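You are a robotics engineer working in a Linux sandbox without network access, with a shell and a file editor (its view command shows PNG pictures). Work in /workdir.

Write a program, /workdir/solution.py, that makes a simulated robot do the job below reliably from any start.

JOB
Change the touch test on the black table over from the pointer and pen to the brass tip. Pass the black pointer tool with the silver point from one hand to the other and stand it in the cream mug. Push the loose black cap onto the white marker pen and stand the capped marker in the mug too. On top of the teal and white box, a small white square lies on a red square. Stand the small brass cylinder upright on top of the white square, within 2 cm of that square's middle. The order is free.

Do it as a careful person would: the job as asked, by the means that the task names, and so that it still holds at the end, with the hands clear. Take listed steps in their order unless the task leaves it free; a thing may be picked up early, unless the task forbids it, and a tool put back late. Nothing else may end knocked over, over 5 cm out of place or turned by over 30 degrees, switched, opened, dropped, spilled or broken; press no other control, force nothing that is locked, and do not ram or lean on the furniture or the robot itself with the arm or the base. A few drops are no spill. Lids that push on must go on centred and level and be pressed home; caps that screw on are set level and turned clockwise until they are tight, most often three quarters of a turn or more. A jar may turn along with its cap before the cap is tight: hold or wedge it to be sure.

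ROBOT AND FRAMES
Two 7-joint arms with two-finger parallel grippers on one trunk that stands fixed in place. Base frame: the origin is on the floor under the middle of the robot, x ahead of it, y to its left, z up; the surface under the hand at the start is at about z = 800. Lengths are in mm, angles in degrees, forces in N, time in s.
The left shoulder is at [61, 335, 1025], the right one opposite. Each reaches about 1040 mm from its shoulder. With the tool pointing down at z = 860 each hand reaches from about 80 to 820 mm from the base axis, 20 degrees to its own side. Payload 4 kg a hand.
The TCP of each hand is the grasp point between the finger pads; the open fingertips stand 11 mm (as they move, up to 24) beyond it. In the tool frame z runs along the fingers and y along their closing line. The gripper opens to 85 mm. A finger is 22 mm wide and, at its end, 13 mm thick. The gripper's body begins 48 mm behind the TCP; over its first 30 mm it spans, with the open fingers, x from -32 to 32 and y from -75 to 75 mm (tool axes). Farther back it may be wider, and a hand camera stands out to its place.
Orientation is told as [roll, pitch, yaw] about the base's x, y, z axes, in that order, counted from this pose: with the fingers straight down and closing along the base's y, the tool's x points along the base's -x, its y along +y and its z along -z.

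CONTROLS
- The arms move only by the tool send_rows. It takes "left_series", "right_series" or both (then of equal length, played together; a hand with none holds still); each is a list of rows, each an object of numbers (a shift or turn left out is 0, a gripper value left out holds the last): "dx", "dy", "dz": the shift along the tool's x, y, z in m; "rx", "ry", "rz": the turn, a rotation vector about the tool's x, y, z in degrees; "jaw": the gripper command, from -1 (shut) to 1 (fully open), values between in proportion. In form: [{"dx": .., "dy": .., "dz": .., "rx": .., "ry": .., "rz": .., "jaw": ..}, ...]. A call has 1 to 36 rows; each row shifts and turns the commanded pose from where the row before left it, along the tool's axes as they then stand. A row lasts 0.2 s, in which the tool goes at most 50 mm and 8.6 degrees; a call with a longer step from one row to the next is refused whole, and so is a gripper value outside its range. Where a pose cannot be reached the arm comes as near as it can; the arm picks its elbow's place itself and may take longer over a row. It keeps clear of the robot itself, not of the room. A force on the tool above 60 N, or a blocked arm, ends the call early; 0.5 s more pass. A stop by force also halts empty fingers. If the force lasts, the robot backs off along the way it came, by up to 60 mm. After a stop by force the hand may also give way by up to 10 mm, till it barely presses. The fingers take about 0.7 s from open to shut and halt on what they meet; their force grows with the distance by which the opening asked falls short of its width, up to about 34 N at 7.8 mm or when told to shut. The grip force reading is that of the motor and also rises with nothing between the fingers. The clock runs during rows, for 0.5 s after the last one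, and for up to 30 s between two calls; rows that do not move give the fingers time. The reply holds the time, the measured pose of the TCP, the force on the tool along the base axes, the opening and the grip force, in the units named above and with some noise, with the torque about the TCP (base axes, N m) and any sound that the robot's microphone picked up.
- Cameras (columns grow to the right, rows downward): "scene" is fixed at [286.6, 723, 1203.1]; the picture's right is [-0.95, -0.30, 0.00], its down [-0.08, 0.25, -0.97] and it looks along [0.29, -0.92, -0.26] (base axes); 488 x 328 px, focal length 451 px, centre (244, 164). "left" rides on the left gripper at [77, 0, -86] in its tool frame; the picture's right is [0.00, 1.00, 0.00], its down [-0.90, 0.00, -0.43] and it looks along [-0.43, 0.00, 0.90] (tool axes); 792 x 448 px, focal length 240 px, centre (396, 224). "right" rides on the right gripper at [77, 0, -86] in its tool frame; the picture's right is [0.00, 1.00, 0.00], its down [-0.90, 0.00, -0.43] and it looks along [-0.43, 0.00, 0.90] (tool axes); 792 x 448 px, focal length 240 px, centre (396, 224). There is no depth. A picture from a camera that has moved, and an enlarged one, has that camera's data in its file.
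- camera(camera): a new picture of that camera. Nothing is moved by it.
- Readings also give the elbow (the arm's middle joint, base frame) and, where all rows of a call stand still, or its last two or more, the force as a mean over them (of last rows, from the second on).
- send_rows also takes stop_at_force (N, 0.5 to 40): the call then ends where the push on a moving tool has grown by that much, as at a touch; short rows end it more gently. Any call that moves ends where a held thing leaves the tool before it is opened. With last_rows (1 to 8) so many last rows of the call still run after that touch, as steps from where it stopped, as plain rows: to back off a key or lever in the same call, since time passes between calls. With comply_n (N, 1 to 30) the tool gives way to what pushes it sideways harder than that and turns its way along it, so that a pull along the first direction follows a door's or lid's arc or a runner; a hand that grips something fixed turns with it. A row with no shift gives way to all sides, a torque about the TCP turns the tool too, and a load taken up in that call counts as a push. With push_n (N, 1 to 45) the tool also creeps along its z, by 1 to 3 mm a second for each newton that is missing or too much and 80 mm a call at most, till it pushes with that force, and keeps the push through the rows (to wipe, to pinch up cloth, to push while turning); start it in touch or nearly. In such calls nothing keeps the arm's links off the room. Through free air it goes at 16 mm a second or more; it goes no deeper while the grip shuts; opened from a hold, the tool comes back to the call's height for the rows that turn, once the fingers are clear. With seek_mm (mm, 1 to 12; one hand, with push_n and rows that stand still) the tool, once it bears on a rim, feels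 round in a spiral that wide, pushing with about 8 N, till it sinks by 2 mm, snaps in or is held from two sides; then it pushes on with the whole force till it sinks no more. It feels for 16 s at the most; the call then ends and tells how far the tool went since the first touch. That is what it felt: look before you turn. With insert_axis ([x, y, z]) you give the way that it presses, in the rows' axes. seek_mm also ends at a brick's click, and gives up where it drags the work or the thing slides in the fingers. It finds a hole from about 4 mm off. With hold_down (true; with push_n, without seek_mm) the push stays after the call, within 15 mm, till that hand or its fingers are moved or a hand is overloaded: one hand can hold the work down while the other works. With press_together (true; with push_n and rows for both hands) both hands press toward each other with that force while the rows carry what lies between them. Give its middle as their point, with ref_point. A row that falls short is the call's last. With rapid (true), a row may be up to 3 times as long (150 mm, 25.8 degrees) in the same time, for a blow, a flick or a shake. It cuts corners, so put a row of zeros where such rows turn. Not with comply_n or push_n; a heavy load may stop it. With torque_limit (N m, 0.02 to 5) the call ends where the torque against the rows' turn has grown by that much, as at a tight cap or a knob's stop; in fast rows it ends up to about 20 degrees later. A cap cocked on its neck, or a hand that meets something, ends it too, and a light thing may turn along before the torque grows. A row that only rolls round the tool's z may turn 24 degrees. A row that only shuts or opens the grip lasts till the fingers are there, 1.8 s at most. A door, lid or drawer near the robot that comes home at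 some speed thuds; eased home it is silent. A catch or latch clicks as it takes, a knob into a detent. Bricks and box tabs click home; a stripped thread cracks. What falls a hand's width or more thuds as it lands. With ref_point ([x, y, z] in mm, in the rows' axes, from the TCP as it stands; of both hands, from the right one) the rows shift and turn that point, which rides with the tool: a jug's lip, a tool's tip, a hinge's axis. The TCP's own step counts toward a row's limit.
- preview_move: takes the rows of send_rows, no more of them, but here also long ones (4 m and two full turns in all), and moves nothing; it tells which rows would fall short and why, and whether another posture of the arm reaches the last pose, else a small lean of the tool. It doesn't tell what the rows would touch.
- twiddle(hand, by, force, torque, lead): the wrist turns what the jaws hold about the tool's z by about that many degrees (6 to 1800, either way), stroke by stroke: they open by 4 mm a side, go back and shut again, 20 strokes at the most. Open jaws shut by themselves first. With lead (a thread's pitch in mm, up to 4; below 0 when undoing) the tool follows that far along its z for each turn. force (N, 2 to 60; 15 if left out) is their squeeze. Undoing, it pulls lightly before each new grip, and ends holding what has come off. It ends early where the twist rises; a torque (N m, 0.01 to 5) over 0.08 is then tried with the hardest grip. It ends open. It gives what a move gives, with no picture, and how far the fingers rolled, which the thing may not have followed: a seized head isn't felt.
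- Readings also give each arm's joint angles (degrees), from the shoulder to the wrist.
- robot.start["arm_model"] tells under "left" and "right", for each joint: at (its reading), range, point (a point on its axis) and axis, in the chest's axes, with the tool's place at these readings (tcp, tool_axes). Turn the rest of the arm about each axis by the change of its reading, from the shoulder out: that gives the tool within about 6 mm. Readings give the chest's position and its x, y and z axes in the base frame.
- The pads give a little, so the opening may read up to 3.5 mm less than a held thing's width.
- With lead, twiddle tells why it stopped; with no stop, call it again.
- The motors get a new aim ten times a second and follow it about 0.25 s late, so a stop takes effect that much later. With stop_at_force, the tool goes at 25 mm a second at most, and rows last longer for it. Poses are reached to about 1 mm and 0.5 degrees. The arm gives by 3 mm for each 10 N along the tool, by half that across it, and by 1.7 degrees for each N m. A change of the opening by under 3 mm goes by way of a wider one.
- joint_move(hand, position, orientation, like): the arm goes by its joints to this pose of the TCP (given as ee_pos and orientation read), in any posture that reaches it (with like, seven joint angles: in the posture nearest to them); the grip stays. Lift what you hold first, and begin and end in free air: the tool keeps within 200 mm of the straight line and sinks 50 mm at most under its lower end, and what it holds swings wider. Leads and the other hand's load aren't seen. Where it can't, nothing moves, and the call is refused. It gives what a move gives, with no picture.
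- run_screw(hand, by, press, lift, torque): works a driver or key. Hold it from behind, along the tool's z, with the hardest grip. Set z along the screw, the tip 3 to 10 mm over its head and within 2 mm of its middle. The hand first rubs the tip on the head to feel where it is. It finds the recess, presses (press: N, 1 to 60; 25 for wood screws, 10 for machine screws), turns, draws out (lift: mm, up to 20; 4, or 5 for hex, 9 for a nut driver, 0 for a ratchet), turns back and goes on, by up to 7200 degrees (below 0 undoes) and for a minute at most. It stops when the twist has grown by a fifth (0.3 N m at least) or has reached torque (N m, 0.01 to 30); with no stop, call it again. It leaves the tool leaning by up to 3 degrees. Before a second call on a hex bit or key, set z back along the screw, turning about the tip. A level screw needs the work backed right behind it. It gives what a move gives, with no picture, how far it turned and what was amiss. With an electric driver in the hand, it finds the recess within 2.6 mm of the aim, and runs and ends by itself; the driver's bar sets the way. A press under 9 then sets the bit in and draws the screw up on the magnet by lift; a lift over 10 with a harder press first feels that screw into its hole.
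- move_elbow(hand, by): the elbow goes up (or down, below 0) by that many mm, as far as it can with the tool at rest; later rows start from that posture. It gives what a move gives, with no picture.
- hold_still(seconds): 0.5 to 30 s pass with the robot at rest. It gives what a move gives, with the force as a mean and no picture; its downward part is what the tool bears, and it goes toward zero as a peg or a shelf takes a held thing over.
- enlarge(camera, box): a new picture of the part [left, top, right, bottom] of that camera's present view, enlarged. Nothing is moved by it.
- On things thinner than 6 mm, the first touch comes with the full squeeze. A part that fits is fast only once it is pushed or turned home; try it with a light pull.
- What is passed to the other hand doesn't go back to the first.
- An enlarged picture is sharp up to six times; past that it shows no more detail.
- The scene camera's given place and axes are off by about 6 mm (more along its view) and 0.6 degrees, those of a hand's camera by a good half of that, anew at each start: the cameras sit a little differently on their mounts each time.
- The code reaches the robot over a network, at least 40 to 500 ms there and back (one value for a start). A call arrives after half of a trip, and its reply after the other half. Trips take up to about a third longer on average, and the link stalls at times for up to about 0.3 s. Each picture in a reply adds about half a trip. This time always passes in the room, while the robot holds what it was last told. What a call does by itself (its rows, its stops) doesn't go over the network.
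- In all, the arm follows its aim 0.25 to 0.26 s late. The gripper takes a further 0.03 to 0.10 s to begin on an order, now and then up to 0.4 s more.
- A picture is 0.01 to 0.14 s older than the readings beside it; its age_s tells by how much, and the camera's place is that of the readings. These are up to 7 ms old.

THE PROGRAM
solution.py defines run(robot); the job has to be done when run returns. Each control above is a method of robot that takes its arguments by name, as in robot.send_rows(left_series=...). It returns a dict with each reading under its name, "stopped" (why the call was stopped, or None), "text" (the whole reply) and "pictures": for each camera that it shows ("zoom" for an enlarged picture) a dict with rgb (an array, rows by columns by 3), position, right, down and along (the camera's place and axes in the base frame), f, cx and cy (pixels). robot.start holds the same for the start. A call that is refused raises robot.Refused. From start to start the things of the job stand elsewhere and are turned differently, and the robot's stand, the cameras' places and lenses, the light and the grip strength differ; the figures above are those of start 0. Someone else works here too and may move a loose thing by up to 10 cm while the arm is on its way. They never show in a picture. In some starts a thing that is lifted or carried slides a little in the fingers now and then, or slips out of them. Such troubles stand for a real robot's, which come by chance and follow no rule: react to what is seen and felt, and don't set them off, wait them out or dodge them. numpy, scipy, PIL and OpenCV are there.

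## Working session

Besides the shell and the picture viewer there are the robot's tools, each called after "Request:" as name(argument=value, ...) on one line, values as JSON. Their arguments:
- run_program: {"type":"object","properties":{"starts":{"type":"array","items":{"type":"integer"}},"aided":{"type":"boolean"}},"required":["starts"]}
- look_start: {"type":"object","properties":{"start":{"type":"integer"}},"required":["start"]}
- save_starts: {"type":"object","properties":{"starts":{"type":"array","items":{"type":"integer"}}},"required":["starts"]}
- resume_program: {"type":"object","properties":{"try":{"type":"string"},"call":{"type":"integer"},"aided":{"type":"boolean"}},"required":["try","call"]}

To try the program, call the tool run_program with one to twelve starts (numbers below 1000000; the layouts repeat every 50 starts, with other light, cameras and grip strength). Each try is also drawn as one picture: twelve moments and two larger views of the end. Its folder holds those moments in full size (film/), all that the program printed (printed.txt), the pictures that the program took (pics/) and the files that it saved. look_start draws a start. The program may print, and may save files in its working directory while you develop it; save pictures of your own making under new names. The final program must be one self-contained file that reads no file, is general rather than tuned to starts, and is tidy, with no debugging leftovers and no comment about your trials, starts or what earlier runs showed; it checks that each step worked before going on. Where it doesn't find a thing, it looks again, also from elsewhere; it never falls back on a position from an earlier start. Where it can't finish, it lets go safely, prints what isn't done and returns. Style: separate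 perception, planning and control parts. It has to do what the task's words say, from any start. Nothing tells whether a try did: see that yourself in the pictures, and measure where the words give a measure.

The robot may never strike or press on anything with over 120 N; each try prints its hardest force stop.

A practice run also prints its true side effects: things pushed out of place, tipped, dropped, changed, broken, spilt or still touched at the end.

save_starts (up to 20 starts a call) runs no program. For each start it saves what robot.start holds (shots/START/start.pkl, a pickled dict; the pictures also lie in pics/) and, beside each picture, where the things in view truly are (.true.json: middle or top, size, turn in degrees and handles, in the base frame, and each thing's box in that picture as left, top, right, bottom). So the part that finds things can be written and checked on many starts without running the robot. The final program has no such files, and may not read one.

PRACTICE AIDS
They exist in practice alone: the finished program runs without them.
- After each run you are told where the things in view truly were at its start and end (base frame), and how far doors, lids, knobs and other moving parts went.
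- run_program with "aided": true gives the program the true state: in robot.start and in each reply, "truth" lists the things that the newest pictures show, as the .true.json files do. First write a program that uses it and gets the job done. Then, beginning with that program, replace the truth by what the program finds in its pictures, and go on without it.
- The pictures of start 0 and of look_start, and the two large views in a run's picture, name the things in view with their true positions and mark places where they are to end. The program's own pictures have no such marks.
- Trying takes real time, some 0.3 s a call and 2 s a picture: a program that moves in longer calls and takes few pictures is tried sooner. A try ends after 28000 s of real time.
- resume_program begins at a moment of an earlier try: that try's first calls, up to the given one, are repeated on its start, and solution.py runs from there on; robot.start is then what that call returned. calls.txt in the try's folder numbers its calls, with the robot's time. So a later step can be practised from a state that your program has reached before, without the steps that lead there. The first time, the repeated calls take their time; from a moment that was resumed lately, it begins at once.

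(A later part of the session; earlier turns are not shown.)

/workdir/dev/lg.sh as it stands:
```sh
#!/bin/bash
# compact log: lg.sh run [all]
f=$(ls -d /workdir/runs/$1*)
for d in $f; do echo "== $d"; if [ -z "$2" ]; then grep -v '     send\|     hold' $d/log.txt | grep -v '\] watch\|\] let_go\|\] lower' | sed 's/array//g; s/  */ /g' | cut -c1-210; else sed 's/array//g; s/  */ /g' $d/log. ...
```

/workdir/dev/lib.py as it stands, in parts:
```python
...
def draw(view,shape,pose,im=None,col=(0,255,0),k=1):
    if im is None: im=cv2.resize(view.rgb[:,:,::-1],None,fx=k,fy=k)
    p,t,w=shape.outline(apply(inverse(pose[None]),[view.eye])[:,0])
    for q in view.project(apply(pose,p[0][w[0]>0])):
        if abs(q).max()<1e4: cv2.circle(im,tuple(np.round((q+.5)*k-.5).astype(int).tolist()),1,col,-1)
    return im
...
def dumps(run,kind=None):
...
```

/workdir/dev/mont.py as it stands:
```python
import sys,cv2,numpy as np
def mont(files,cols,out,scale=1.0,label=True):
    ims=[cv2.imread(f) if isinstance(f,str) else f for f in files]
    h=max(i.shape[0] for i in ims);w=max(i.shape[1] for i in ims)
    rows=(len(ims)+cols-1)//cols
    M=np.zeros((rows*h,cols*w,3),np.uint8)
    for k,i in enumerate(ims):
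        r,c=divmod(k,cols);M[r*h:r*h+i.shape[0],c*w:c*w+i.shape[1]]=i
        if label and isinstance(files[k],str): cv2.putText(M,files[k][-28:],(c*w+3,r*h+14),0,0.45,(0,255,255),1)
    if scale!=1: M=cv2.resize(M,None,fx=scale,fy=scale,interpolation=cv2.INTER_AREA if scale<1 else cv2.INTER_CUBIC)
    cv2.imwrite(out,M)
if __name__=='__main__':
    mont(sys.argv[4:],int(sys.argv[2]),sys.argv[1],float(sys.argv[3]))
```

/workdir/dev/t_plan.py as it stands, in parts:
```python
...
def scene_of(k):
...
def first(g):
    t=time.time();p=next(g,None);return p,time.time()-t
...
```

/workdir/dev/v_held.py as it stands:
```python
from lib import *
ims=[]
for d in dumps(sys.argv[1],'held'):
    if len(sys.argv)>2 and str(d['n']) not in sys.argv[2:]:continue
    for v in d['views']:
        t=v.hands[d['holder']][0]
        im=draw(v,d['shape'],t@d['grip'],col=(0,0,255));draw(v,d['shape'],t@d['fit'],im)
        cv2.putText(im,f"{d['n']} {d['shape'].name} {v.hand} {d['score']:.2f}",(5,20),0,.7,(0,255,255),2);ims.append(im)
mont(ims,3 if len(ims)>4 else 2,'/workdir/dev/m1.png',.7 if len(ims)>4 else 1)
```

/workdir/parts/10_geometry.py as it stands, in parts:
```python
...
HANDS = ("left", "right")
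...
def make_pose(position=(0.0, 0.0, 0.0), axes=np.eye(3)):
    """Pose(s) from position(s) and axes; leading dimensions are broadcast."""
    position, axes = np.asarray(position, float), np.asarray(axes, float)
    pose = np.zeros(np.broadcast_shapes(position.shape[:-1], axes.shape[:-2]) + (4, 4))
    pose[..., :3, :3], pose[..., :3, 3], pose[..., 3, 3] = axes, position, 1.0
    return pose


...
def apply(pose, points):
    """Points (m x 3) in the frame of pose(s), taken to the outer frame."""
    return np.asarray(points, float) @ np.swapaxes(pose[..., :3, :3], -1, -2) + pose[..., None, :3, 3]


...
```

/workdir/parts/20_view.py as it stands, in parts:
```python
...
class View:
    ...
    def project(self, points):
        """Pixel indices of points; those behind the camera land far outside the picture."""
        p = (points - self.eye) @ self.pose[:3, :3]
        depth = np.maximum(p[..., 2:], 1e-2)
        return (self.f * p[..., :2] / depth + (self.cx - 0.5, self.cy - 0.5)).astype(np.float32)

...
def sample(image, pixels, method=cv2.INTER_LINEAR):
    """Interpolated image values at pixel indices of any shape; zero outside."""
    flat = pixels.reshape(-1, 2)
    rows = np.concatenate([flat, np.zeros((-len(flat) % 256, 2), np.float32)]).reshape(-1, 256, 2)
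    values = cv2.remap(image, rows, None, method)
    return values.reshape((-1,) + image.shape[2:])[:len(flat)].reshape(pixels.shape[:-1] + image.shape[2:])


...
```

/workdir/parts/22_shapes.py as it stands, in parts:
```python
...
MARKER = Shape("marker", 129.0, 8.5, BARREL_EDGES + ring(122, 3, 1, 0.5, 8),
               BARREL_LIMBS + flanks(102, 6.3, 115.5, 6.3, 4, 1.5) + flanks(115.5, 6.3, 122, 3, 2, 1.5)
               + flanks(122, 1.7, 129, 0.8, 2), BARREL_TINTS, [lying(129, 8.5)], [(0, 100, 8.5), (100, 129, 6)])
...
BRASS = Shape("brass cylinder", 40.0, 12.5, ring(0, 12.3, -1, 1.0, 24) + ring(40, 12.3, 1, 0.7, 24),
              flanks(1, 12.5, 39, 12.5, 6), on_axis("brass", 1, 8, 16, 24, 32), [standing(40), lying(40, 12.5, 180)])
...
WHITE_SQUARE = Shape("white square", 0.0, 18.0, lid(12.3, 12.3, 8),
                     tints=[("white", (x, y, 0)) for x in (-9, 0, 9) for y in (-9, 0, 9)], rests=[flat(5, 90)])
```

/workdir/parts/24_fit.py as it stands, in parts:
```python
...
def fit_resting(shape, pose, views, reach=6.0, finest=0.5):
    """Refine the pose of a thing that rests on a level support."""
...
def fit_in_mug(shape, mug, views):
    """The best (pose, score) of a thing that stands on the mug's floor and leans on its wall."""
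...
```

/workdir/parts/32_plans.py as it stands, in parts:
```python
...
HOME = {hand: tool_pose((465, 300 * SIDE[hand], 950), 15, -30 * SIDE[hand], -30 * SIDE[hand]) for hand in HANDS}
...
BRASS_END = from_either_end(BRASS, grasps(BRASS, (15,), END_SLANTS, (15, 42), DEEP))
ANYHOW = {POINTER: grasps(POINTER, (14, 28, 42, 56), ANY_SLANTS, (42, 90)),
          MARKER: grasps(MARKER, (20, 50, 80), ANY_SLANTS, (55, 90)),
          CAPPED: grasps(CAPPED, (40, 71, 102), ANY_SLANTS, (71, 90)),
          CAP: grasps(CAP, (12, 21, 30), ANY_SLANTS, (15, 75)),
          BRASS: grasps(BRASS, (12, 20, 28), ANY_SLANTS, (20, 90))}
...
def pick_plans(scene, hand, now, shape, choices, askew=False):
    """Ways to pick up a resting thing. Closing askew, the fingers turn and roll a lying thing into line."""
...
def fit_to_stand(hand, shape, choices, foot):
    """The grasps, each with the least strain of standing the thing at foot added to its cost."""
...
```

```bash
cd /workdir; dev/lg.sh 009 | head -120 | cut -c1-200
```

```text
== /workdir/runs/009_start11
[9 10s c8] recognise box True 0.77 (([704. , 216.2, 880. ]), 0, 1) ([703.0, 217.0, 840.0], -1.0, 0)
[9 10s c8] recognise white square True 0.58 (([691. , 189.8, 897. ]), 0, 1) ([690.0, 190.0, 894.0], 0.0, 0)
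[9 10s c9] recognise mug True 0.64 (([ 722.5, -113.8, 847.5]), 0, -1) ([716.0, -131.0, 847.0], -108.0, 0)
[9 10s c12] recognise marker True 0.45 (([ 622.5, -135.8, 808.5]), 88, 0) ([622.0, -136.0, 808.0], -2.0, 90)
[9 10s c15] recognise pointer True 0.49 (([ 559.5, -100. , 811. ]), 108, 0) ([559.0, -100.0, 811.0], 108.0, 0)
[9 10s c16] recognise brass cylinder True 0.51 (([771. , -31.8, 820. ]), 0, -1) ([771.0, -32.0, 820.0], 96.0, 0)
[9 10s c18] recognise cap True 0.55 (([ 500., -180., 821.]), 0, -1) ([499.0, -180.0, 821.0], 0.0, 0)
[9 10s c18] stow_pointer 
[9 10s c18] pick pointer
[11 29s c19] plan 0.6 r[ 560. -103. 826.] tilt 0 az 95 tw -57 50.0 o[56. 0. 14.7] ax-90.0
[15 33s c21] recognise pointer True 0.4 (([ 558.5, -100. , 811. ]), 108, 0) ([559.0, -100.0, 811.0], 108.0, 0)
[15 33s c21] recognise brass cylinder False 0.06 (([771. , -31.8, 820. ]), 0, -1) ([771.0, -32.0, 820.0], 96.0, 0)
[19 42s c21] take_over_pointer right
[28 51s c23] held pointer right 2 0.27 o[56. 0. 14.7] ax-90.0 -> o[56.4 0. 15.4] ax-90.5 | mid [416. 8.6 900.8] tilt 103.6 ([416.0, 9.0, 900.0], -156.0, 45)
[32 60s c24] hand_on right
[34 63s c24] bring_over left mug
[34 63s c25] plan 2.1 l[ 722. -114. 925.] tilt 46 az -30 tw -30 40.0 
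[44 75s c26] held pointer left 2 0.16 o[ 9.3 -0.1 8.5] ax-50.0 -> o[ 9. -0.1 8.6] ax-49.5 | mid [ 730.4 -116.1 988.5] tilt 176.5 ([730.0, -116.0, 989.0], 142.0, 91)
[46 75s c27] recognise mug True 0.62 (([ 722. , -114.5, 847.5]), 0, -1) ([716.0, -131.0, 847.0], -108.0, 0)
[46 75s c27] recognise brass cylinder False 0.02 (([771. , -31.8, 820. ]), 0, -1) ([771.0, -32.0, 820.0], 96.0, 0)
[46 75s c28] plan 1.3 l[ 722. -114. 925.] tilt 46 az -30 tw -30 40.0 
[51 88s c28] recognise mug True 0.59 (([ 722. , -114. , 847.5]), 0, -1) ([716.0, -131.0, 847.0], -108.0, 0)
[53 91s c29] check_mug pointer
[58 99s c30] recognise mug True 0.48 (([ 722.5, -114.2, 847.5]), 0, -1) ([717.0, -131.0, 847.0], -108.0, 0)
[58 99s c30] recognise pointer False 0.06 (([ 728.3, -120.2, 865.9]), 155, -1) ([735.0, -120.0, 865.0], 167.0, 87)
[59 99s c33] in mug pointer 0.41 [ 712.9 -133.9 868.4] tilt 7.1 ([735.0, -120.0, 865.0], 167.0, 87)
[59 99s c33] stow_marker 
[59 99s c33] pick cap
[59 99s c33] plan 0.4 r[ 497. -184. 843.] tilt 25 az 60 tw 60 44.2 o[4.2 0. 2.9] ax-25.0
[63 105s c34] recognise cap True 0.53 (([ 500., -180., 821.]), 0, -1) ([499.0, -180.0, 821.0], 0.0, 0)
[68 114s c34] pick marker
[70 117s c34] plan 3.8 l[ 615. -154. 834.] tilt 15 az -17 tw 73 43.0 o[-45. -0. 26.] ax90.0
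[74 121s c35] recognise marker True 0.57 (([ 622.5, -135.5, 808.5]), 88, 0) ([622.0, -136.0, 808.0], -2.0, 90)
[80 133s c35] TROUBLE in pick the fingers did not close properly on the marker
[80 133s c35] stow_marker 
[80 133s c35] pick marker
[80 133s c36] plan 3.4 l[ 615. -154. 834.] tilt 15 az -17 tw 73 43.0 o[-45. -0. 26.] ax90.0
[84 135s c37] recognise marker True 0.51 (([ 629.2, -137. , 808.5]), 73, 0) ([629.0, -137.0, 809.0], -17.0, 90)
[84 135s c37] plan 3.0 l[ 618. -153. 834.] tilt 15 az -32 tw 58 43.0 o[-45. -0. 26.] ax90.0
[88 138s c38] recognise marker True 0.56 (([ 629. , -137. , 808.5]), 73, 0) ([629.0, -137.0, 809.0], -17.0, 90)
[94 150s c38] TROUBLE in pick the fingers did not close properly on the marker
[94 150s c38] stow_marker 
[94 150s c38] pick marker
[94 150s c39] plan 2.9 l[ 617. -153. 834.] tilt 15 az -32 tw 58 43.0 o[-45. -0. 26.] ax90.0
[98 152s c40] recognise marker True 0.47 (([ 634.8, -140.2, 808.5]), 59, 0) ([634.0, -140.0, 809.0], -31.0, 90)
[98 152s c41] plan 2.7 l[ 619. -153. 834.] tilt 15 az -31 tw 59 43.0 o[-45. -0. 26.] ax90.0
[102 156s c42] recognise marker True 0.51 (([ 634.5, -140.2, 808.5]), 59, 0) ([634.0, -140.0, 809.0], -31.0, 90)
[107 165s c42] press_cap left
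[107 165s c42] aim_cap left
[111 173s c43] TROUBLE in aim_cap the marker slipped out of the fingers
[111 173s c43] stow_marker 
[111 173s c43] pick marker
[114 175s c45] recognise marker True 0.54 (([477.2, -28. , 808.5]), -57, 0) ([477.0, -28.0, 809.0], -147.0, 90)
[114 175s c45] plan 0.4 l[467. -12. 826.] tilt 0 az -86 tw -57 43.0 o[-45. -0. 17.5] ax90.0
[118 178s c46] recognise marker True 0.51 (([477.8, -28.5, 808.5]), -57, 0) ([477.0, -28.0, 809.0], -147.0, 90)
[123 188s c46] press_cap left
[123 188s c46] aim_cap left
[131 194s c48] held marker left 1 0.40 o[-45. -0. 17.5] ax90.0 -> o[-47.8 -0. 18.8] ax82.9 | mid [480.8 -25.1 895.1] tilt 68.9 ([481.0, -23.0, 903.0], -98.0, 62)
[133 194s c48] held cap right 2 0.35 o[4.2 0. 2.9] ax-25.0 -> o[4.9 0. 1.2] ax-25.0 | mid [528.7 -98.7 951.9] tilt 118.0 ([528.0, -99.0, 952.0], -19.0, 62)
[138 198s c48] held marker left 1 0.40 o[-47.8 -0. 18.8] ax82.9 -> o[-47.8 -0. 18.7] ax82.3 | mid [480.8 -25.4 894.6] tilt 69.5 ([481.0, -23.0, 903.0], -98.0, 62)
[140 198s c48] held cap right 2 0.29 o[4.9 0. 1.2] ax-25.0 -> o[4.7 0. 1.6] ax-24.3 | mid [ 530.8 -104.6 931.6] tilt 111.1 ([530.0, -105.0, 932.0], -12.0, 69)
[142 202s c48] keys {'left_ft_force': [-1.1, 0.4, 0.0], 'left_mean force': [-0.02, 0.03, -0.54], 'left_grip_force': 33.9, 'right_ft_force': [0.5, -0.8, 0.4], 'right_mean force': [0.13, -0.03, -0.04], 
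[174 251s c48] TROUBLE in press_cap the cap did not go on
[174 251s c48] stow_marker 
[174 251s c49] press_cap left
[174 251s c49] aim_cap left
[182 257s c50] held marker left 1 0.41 o[-47.8 -0. 18.7] ax82.3 -> o[-48.1 -0. 28.4] ax103.5 | mid [473.9 -18.9 906.1] tilt 59.2 ([475.0, -19.0, 907.0], -113.0, 56)
[184 257s c50] held cap right 2 0.40 o[4.7 0. 1.6] ax-24.3 -> o[5.1 0. 1.3] ax-25.2 | mid [ 523.1 -110.8 924.6] tilt 104.3 ([522.0, -111.0, 925.0], -83.0, 75)
[184 257s c50] TROUBLE in aim_cap marker or cap has slid too far for the hands to come together
[184 257s c50] set_brass 
[184 257s c50] lay_down right right
[186 257s c50] held cap right 1 0.50 o[5.1 0. 1.3] ax-25.2 -> o[ 8.2 0. -0.6] ax-43.3 | mid [ 522. -115.4 928.4] tilt 92.5 ([522.0, -111.0, 925.0], -83.0, 75)
[186 257s c50] TROUBLE in lay_down no way was found to get there
[186 257s c50] set_brass 
[186 257s c50] lay_down right right
[188 257s c50] held cap right 1 0.60 o[ 8.2 0. -0.6] ax-43.3 -> o[ 18.9 0. -11.7] ax-43.3 | mid [ 533.3 -125.8 928.9] tilt 92.5 ([522.0, -111.0, 925.0], -83.0, 75)
[188 257s c50] TROUBLE in lay_down no way was found to get there
[188 257s c50] set_brass 
[188 257s c50] lay_down right right
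[190 257s c50] held cap right 1 0.58 o[ 18.9 0. -11.7] ax-43.3 -> o[ 18.9 0. -11.7] ax-43.3 | mid [ 533.3 -125.8 928.9] tilt 92.5 ([522.0, -111.0, 925.0], -83.0, 75)
[190 257s c51] TROUBLE in lay_down no way was found to get there
[190 257s c51] set_brass 
[190 257s c51] lay_down right right
[192 257s c51] held cap right 1 0.58 o[ 18.9 0. -11.7] ax-43.3 -> o[ 18.9 0. -11.7] ax-43.3 | mid [ 533.3 -125.8 928.9] tilt 92.5 ([522.0, -111.0, 925.0], -83.0, 75)
[192 257s c51] TROUBLE in lay_down no way was found to get there
[192 257s c51] set_brass 
[192 257s c51] lay_down right right
[194 257s c51] held cap right 1 0.59 o[ 18.9 0. -11.7] ax-43.3 -> o[ 18.9 0. -11.7] ax-43.3 | mid [ 533.3 -125.8 928.9] tilt 92.5 ([522.0, -111.0, 925.0], -83.0, 75)
[194 257s c51] TROUBLE in lay_down no way was found to get there
[194 257s c51] stow_marker 
[194 257s c51] press_cap left
[194 257s c51] aim_cap left
[202 268s c52] held marker left 1 0.35 o[-48.1 -0. 28.4] ax103.5 -> o[-48.2 -0. 28.2] ax103.3 | mid [479.6 -17.4 906.8] tilt 55.7 ([480.0, -17.0, 908.0], -95.0, 53)
[204 268s c52] held cap right 2 0.28 o[ 18.9 0. -11.7] ax-43.3 -> o[ 19. 0. -12.] ax-43.3 | mid [555. -53.3 964.2] tilt 124.2 ([543.0, -42.0, 953.0], -3.0, 53)
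[236 317s c53] TROUBLE in press_cap the cap did not go on
[236 317s c53] stow_marker 
[236 317s c53] press_cap left
[236 317s c53] aim_cap left
[244 321s c54] held marker left 1 0.40 o[-48.2 -0. 28.2] ax103.3 -> o[-47.5 -0. 25.6] ax101.5 | mid [473.5 -20.6 906.4] tilt 57.3 ([473.0, -21.0, 906.0], -99.0, 54)
[246 321s c54] held cap right 2 0.25 o[ 19. 0. -12.] ax-43.3 -> o[ 21.3 0. -14. ] ax-43.7 | mid [555.7 -56.1 964.8] tilt 123.8 ([542.0, -44.0, 952.0], -2.0, 53)
[251 324s c54] held marker left 1 0.40 o[-47.5 -0. 25.6] ax101.5 -> o[-48.8 -0. 26.8] ax100.8 | mid [472.5 -21.3 904.8] tilt 57.6 ([473.0, -21.0, 906.0], -99.0, 54)
[253 324s c54] held cap right 2 0.28 o[ 21.3 0. -14. ] ax-43.7 -> o[ 21.3 0. -13.9] ax-43.3 | mid [548.1 -60.8 961.3] tilt 122.8 ([535.0, -48.0, 949.0], -3.0, 55)
[287 376s c55] TROUBLE in press_cap the cap did not go on
[287 376s c55] stow_marker 
[287 376s c55] press_cap left
[287 376s c55] aim_cap left
[297 384s c56] held marker left 1 0.41 o[-48.8 -0. 26.8] ax100.8 -> o[-46.8 -0. 23.1] ax100.4 | mid [466.3 -23.4 906.3] tilt 58.4 ([465.0, -24.0, 904.0], -103.0, 56)
[299 384s c57] held cap right 2 0.38 o[ 21.3 0. -13.9] ax-43.3 -> o[ 5.6 0. -1.5] ax-35.1 | mid [539.6 -51.5 948.4] tilt 123.8 ([539.0, -50.0, 948.0], 26.0, 55)
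[303 387s c57] held marker left 1 0.44 o[-46.8 -0. 23.1] ax100.4 -> o[-47.7 -0. 23.8] ax99.7 | mid [465.5 -24.2 904.9] tilt 58.9 ([465.0, -24.0, 904.0], -103.0, 56)
[305 387s c57] held cap right 2 0.34 o[ 5.6 0. -1.5] ax-35.1 -> o[ 6.2 0. -1.2] ax-34.0 | mid [540.2 -68.8 959.7] tilt 121.8 ([540.0, -68.0, 960.0], 31.0, 57)
[340 440s c57] TROUBLE in press_cap the cap did not go on
[340 440s c57] stow_marker 
[340 440s c57] press_cap left
[340 440s c57] aim_cap left
[350 449s c59] held marker left 1 0.40 o[-47.7 -0. 23.8] ax99.7 -> o[-48.4 -0. 23.6] ax98.6 | mid [473.1 -20.1 905.5] tilt 62.7 ([473.0, -20.0, 906.0], -118.0, 60)
[352 449s c59] held cap right 2 0.26 o[ 6.2 0. -1.2] ax-34.0 -> o[3.6 0. 3.5] ax-42.9 | mid [531.2 -83.3 954.6] tilt 115.2 ([536.0, -84.0, 956.0], 21.0, 62)
[357 453s c59] held marker left 1 0.43 o[-48.4 -0. 23.6] ax98.6 -> o[-48.4 -0. 23.6] ax98.6 | mid [473.1 -20.1 905.5] tilt 62.7 ([473.0, -20.0, 906.0], -118.0, 60)
[359 453s c59] held cap right 2 0.37 o[3.6 0. 3.5] ax-42.9 -> o[ 7. 0. -1.] ax-34.6 | mid [541.4 -87.1 954.2] tilt 118.9 ([541.0, -86.0, 954.0], 13.0, 61)
[363 456s c59] held marker left 1 0.38 o[-48.4 -0. 23.6] ax98.6 -> o[-48.4 -0. 23.6] ax98.6 | mid [473.2 -20.1 905.5] tilt 62.7 ([473.0, -20.0, 906.0], -118.0, 60)
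```

View /workdir/runs/009_start11/film.png

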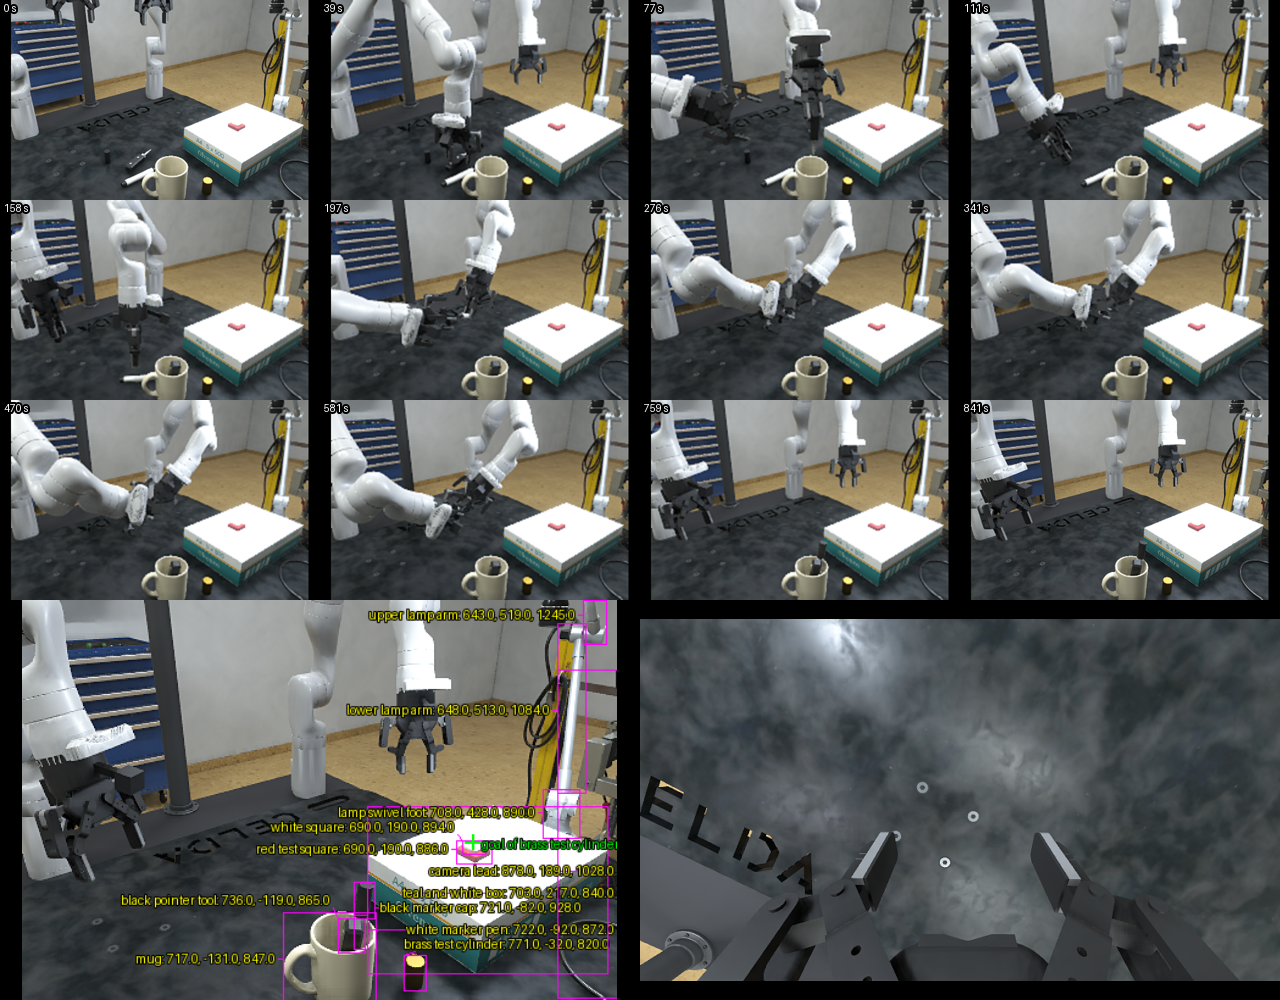

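```bash
cd /workdir; dev/lg.sh 009 | tail -52 | cut -c1-190; cd dev; python3 v_held.py 009_start11 28 44 131 133 188 182
```

```text
[486 584s c67] held marker left 1 0.41 o[-48.4 -0. 21.9] ax97.2 -> o[-48.6 -0. 22.2] ax97.4 | mid [426.8 -19.6 903.5] tilt 73.9 ([427.0, -20.0, 903.0], -113.0, 71)
[488 584s c67] held cap right 2 0.40 o[ 8.5 0. -2.8] ax-34.6 -> o[ 8.3 0. -2.8] ax-34.6 | mid [505.5 -76.8 931.6] tilt 106.0 ([504.0, -77.0, 932.0], 32.0, 74)
[508 615s c67] TROUBLE in press_cap the cap did not go on
[508 615s c67] stow_marker 
[508 615s c67] press_cap left
[508 615s c67] aim_cap left
[516 623s c68] held marker left 1 0.47 o[-48.6 -0. 22.2] ax97.4 -> o[-47.5 -0. 20.1] ax97.2 | mid [427.7 -17.2 904. ] tilt 74.3 ([426.0, -18.0, 902.0], -113.0, 72)
[518 623s c68] held cap right 2 0.43 o[ 8.3 0. -2.8] ax-34.6 -> o[ 8.2 0. -2.8] ax-34.3 | mid [506.5 -75.2 930.5] tilt 105.8 ([505.0, -75.0, 932.0], 32.0, 74)
[539 656s c68] hand_on left
[541 659s c69] bring_over right mug
[541 659s c70] plan 1.6 r[718. -88. 942.] tilt 31 az 19 tw 32 34.0 
[549 668s c72] held capped marker right 2 0.50 o[-71.9 -0. 114.5] ax145.7 -> o[-71.5 -0. 114.7] ax145.9 | mid [724.1 -97.3 993. ] tilt 7.4 ([724.0, -98.0, 992.0], -89.0, 8)
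[551 668s c72] recognise mug True 0.4 (([ 723. , -114.2, 847.5]), 0, -1) ([717.0, -131.0, 847.0], -108.0, 0)
[551 668s c73] plan 0.8 r[719. -88. 942.] tilt 31 az 18 tw 32 34.0 
[556 681s c74] recognise mug True 0.6 (([ 723.2, -113.5, 847.5]), 0, -1) ([717.0, -131.0, 847.0], -108.0, 0)
[558 684s c74] check_mug capped marker
[563 690s c75] recognise mug True 0.39 (([ 723. , -114.8, 847.5]), 0, -1) ([717.0, -131.0, 847.0], -108.0, 0)
[564 690s c104] in mug capped marker 0.46 [ 701.1 -130.8 886.3] tilt 170.3 ([722.0, -92.0, 872.0], -89.0, 10)
[564 690s c104] set_brass 
[564 690s c104] pick brass cylinder
[566 723s c113] plan 3.4 l[766. -23. 842.] tilt 30 az -60 tw -60 39.0 o[ 7.5 -0. 6.7] ax-30.0
[570 727s c114] recognise brass cylinder False 0.22 (([771. , -31.8, 820. ]), 0, -1) ([771.0, -32.0, 820.0], 96.0, 0)
[570 727s c114] TROUBLE in confirm the brass cylinder is no longer where it was
[570 727s c114] set_brass 
[575 735s c117] recognise brass cylinder False None None ([771.0, -32.0, 820.0], 96.0, 0)
[578 740s c119] recognise brass cylinder True 0.41 (([770.8, -32. , 820. ]), 0, -1) ([771.0, -32.0, 820.0], 96.0, 0)
[578 740s c119] pick brass cylinder
[580 751s c126] plan 3.4 l[766. -23. 842.] tilt 30 az -60 tw -60 39.0 o[ 7.5 -0. 6.7] ax-30.0
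[584 755s c127] recognise brass cylinder False 0.21 (([770.8, -32. , 820. ]), 0, -1) ([771.0, -32.0, 820.0], 96.0, 0)
[584 755s c127] TROUBLE in confirm the brass cylinder is no longer where it was
[584 755s c127] set_brass 
[589 762s c129] recognise brass cylinder False None None ([771.0, -32.0, 820.0], 96.0, 0)
[592 767s c131] recognise brass cylinder True 0.38 (([770.8, -31.8, 820. ]), 0, -1) ([771.0, -32.0, 820.0], 96.0, 0)
[592 767s c131] pick brass cylinder
[594 779s c138] plan 3.4 l[766. -23. 842.] tilt 30 az -60 tw -60 39.0 o[ 7.5 -0. 6.7] ax-30.0
[598 782s c139] recognise brass cylinder False 0.22 (([770.8, -31.8, 820. ]), 0, -1) ([771.0, -32.0, 820.0], 96.0, 0)
[598 782s c139] TROUBLE in confirm the brass cylinder is no longer where it was
[598 782s c139] set_brass 
[603 790s c141] recognise brass cylinder False None None ([771.0, -32.0, 820.0], 96.0, 0)
[606 795s c143] recognise brass cylinder True 0.38 (([770.5, -32. , 820. ]), 0, -1) ([771.0, -32.0, 820.0], 96.0, 0)
[606 795s c143] pick brass cylinder
[608 805s c149] plan 3.4 l[766. -23. 842.] tilt 30 az -60 tw -60 39.0 o[ 7.5 -0. 6.7] ax-30.0
[612 809s c150] recognise brass cylinder False 0.21 (([770.5, -32. , 820. ]), 0, -1) ([771.0, -32.0, 820.0], 96.0, 0)
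[612 809s c150] TROUBLE in confirm the brass cylinder is no longer where it was
[612 809s c150] set_brass 
[617 816s c152] recognise brass cylinder False None None ([771.0, -32.0, 820.0], 96.0, 0)
[620 822s c154] recognise brass cylinder True 0.36 (([770.5, -32.2, 820. ]), 0, -1) ([771.0, -32.0, 820.0], 96.0, 0)
[620 822s c154] pick brass cylinder
[622 832s c160] plan 2.8 l[766. -25. 840.] tilt 30 az -60 tw -60 51.0 o[ 7.5 -0. 4.2] ax-30.0
[626 836s c161] recognise brass cylinder False 0.2 (([770.5, -32.2, 820. ]), 0, -1) ([771.0, -32.0, 820.0], 96.0, 0)
[626 836s c161] TROUBLE in confirm the brass cylinder is no longer where it was
[628 841s c162] END ['capped marker', 'pointer']
```

View /workdir/dev/m1.png

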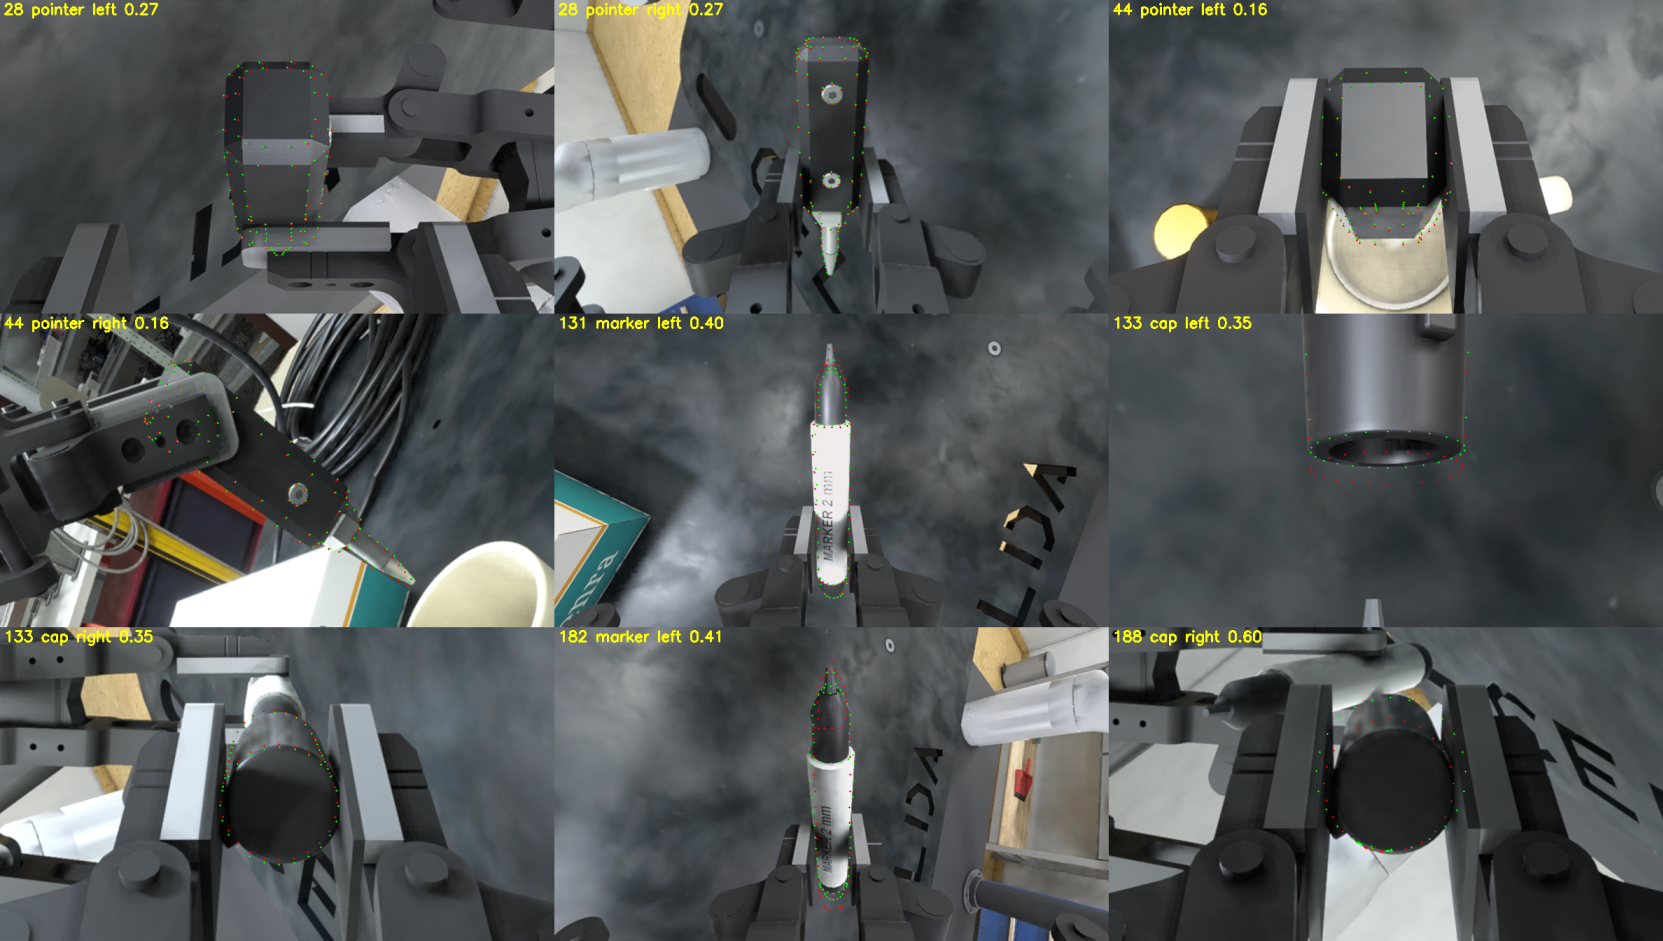

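```bash
cd /workdir/dev; cat > v_x.py <<'E'
from lib import *
ims=[]
for d in dumps('009_start11','mug'):
    t=time.process_time();fit_in_mug(d['shape'],d['mug'],d['views']);print(time.process_time()-t)
    for v in d['views']: ims.append(draw(v,d['shape'],d['fit']))
for d in dumps('009_start11','rec'):
    if d['n'] in(570,575,46):
        for v in d['views']:
            im=draw(v,BRASS,make_pose((771,-32,800))@BRASS.rests[0].pose);ims.append(im)
            P=(make_pose((771,-32,800))@BRASS.rests[0].pose)
            print(d['n'],fit_resting(BRASS,P,[v])[1],sample(v.rgb,v.project(apply(P,BRASS.tints['brass']))).tolist())
mont(ims,3,'m1.png',.66)
E
python3 v_x.py
```

```text
10.544262038000001
3.1190045400000006
46 0.0 [[255, 247, 148], [255, 246, 147], [255, 247, 148], [226, 214, 134], [89, 78, 49]]
46 0.03994243419193116 [[207, 206, 174], [207, 205, 173], [203, 200, 166], [197, 193, 161], [192, 187, 155]]
570 0.23259148960456652 [[241, 236, 225], [241, 236, 225], [241, 236, 225], [241, 237, 225], [241, 237, 225]]
570 0.2072177798526256 [[236, 232, 230], [237, 233, 231], [237, 232, 231], [236, 231, 229], [236, 232, 229]]
575 0.20054669618628782 [[103, 87, 44], [136, 115, 56], [147, 128, 68], [40, 35, 20], [117, 117, 108]]
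```

View /workdir/dev/m1.png

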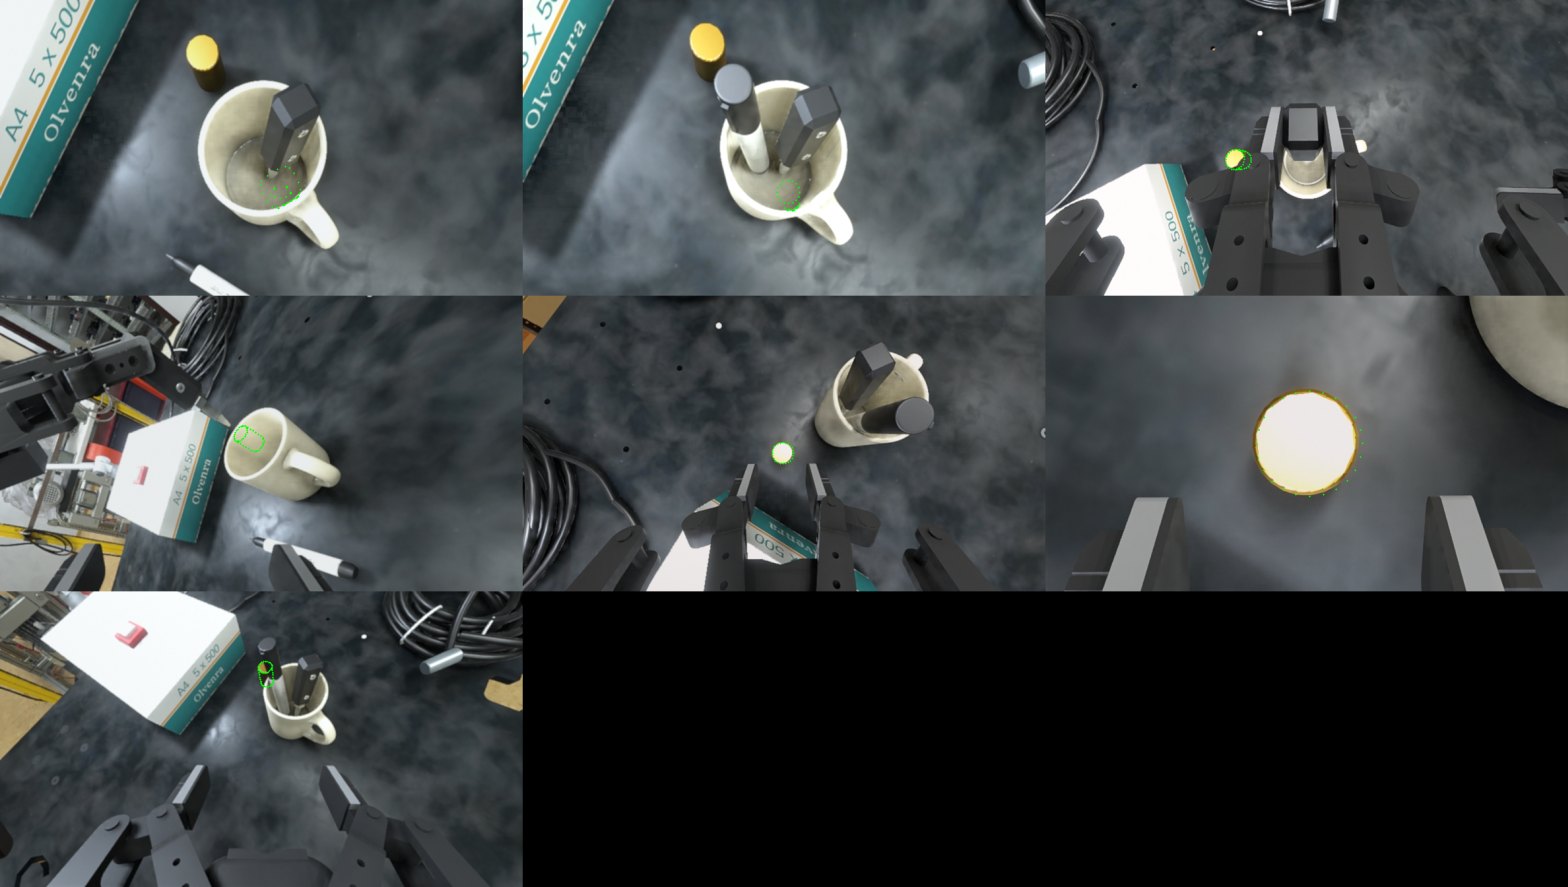

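```bash
cd /workdir/dev; cat > t_x.py <<'E'
import sys,resource
if len(sys.argv)>1:
    import ctypes;l=ctypes.CDLL(None);print(l.mallopt(-3,1<<25),l.mallopt(-1,1<<30))
sys.argv=sys.argv[:1]
from t_plan import *
def tm(n,f):
    a=resource.getrusage(0);f();b=resource.getrusage(0);print(n,round(b.ru_utime-a.ru_utime,1),round(b.ru_stime-a.ru_stime,1))
for d in dumps('009_start11','mug'): tm('mug',lambda:fit_in_mug(d['shape'],d['mug'],d['views']))
s=scene_of(11)
tm('brass',lambda:[first(pick_plans(s,h,HOME[h],BRASS,fit_to_stand(h,BRASS,BRASS_END,s.poses[WHITE_SQUARE][:3,3]),True)) for h in HANDS])
tm('brassany',lambda:[first(pick_plans(s,h,HOME[h],BRASS,ANYHOW[BRASS],True)) for h in HANDS])
tm('marker',lambda:[first(pick_plans(s,h,HOME[h],MARKER,ANYHOW[MARKER],True)) for h in HANDS])
E
python3 t_x.py; python3 t_x.py m
```

```text
mug 2.2 5.7
mug 1.3 0.1
brass 3.6 0.0
brassany 7.6 0.0
marker 1.5 0.0
1 1
mug 2.4 7.2
mug 1.7 0.0
brass 3.7 0.0
brassany 9.1 0.0
marker 2.1 0.0
```

```bash
cd /workdir; dev/lg.sh 009 all | awk -F'[][ ]' '($2>=75 && $2<=80) || ($2>=104 && $2<=111) || ($2>=519 && $2<=541)' | sed 's/ q \[[^]]*\]//; s/tilt.*tw [-0-9]* //' | cut -c1-150
```

```text
[75 123s c35] send 3 l[ 610. -152. 877.] w 42.9 0.1 F [0.6, 0.2, -0.5] de 88 
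[76 126s c35] send 12 5.0 l[ 614. -154. 832.] w 42.9 0.1 F [0.1, -0.4, -0.1] de 93 
[77 127s c35] send 2 l[ 616. -154. 834.] w 42.9 0.0 F [0.5, 0.0, 0.5] de 88 
[78 129s c35] send 2 l[ 617. -154. 839.] w 0.0 24.2 F [0.8, 0.5, 4.9] de 91 
[79 131s c35] send 2 l[ 617. -154. 839.] w 43.0 0.0 F [0.0, 0.0, -0.3] de 91 
[80 133s c35] send 5 l[ 611. -151. 900.] w 43.0 0.1 F [0.4, -0.2, 0.0] de 87 
[80 133s c35] TROUBLE in pick the fingers did not close properly on the marker
[80 133s c35] stow_marker 
[80 133s c35] pick marker
[80 133s c36] plan 3.4 l[ 615. -154. 834.] 43.0 o[-45. -0. 26.] ax90.0
[104 161s c42] send 12 5.0 l[ 618. -152. 832.] w 43.0 0.1 F [0.4, 0.2, 0.7] de 78 
[105 162s c42] send 2 l[ 619. -154. 833.] w 43.0 0.0 F [-0.3, 0.5, -0.2] de 76 
[106 164s c42] send 2 l[ 619. -154. 833.] w 15.0 33.5 F [0.0, -0.2, 0.6] de 75 
[107 165s c42] send 5 l[ 614. -151. 884.] w 15.0 33.8 F [0.0, 0.6, 0.1] de 73 
[107 165s c42] press_cap left
[107 165s c42] aim_cap left
[110 171s c43] send 19 l[470. -1. 911.] w 0.0 27.7 F [0.3, 1.7, 0.1] de 43 
[111 173s c43] TROUBLE in aim_cap the marker slipped out of the fingers
[111 173s c43] stow_marker 
[111 173s c43] pick marker
[111 173s c43] watch left
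[519 625s c68] send 2 r[516. -85. 938.] w 18.2 33.6 F [0.4, 0.1, 0.0] de 56 
[520 627s c68] send 4 r[516. -85. 938.] w 18.2 34.1 F [-0.1, -0.2, -0.8] de 58 
[521 630s c68] send 11 9.0 r[482. -61. 926.] w 18.2 34.2 F [-0.6, 0.1, 1.4] de 62 
[522 631s c68] send 4 r[482. -60. 926.] w 18.2 33.1 F [-0.2, 0.1, -0.1] de 63 
[523 632s c68] send 4 r[480. -60. 926.] w 18.2 34.0 F [1.4, -1.6, 0.4] de 62 
[524 634s c68] send 4 r[480. -60. 925.] w 18.2 33.9 F [2.8, -1.5, 0.9] de 62 
[525 635s c68] send 4 r[479. -59. 924.] w 18.2 34.0 F [4.1, -3.0, 1.4] de 63 
[526 637s c68] send 4 r[478. -59. 924.] w 18.2 33.9 F [5.7, -3.5, 1.7] de 64 
[527 638s c68] send 4 r[477. -59. 924.] w 18.2 34.2 F [5.9, -5.2, 2.4] de 64 
[528 640s c68] send 4 r[476. -58. 923.] w 18.2 33.0 F [6.9, -6.1, 3.1] de 63 ['heard: snap']
[529 641s c68] send 4 r[477. -58. 923.] w 18.2 33.7 F [6.2, -6.2, 3.7] de 66 
[530 643s c68] send 4 r[478. -58. 925.] w 18.2 33.8 F [3.2, -3.5, 1.6] de 66 
[531 644s c68] send 4 r[478. -59. 924.] w 18.2 33.6 F [3.4, -3.9, 2.2] de 66 
[532 646s c68] send 4 r[479. -59. 925.] w 18.2 33.6 F [3.5, -2.1, 1.0] de 66 
[533 647s c68] send 4 r[479. -59. 925.] w 18.2 34.1 F [2.8, -2.5, 0.8] de 63 
[534 648s c68] send 4 r[479. -60. 925.] w 18.2 33.6 F [0.7, -1.3, 1.7] de 63 
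[535 650s c68] send 4 r[479. -60. 926.] w 18.2 33.7 F [2.3, 0.3, -1.0] de 63 
[536 652s c68] send 4 r[480. -60. 925.] w 18.2 33.8 F [0.0, 0.6, -0.9] de 64 
[537 653s c68] send 4 r[481. -60. 925.] w 18.2 33.4 F [-2.4, 1.6, -0.6] de 64 
[538 654s c68] send 4 r[481. -60. 926.] w 18.2 33.7 F [-2.2, 1.7, -0.6] de 64 
[539 656s c68] send 4 r[481. -60. 925.] w 18.2 33.6 F [-2.8, 1.5, -0.6] de 64 
[539 656s c68] hand_on left
[540 657s c68] send 2 l[420. 1. 910.] w 36.6 0.0 F [0.0, 0.4, 0.4] de 70 
[541 659s c68] send 6 l[445. 44. 958.] w 36.6 0.0 F [0.3, 0.7, 0.0] de 55 
[541 659s c69] bring_over right mug
[541 659s c70] plan 1.6 r[718. -88. 942.] 34.0 
```

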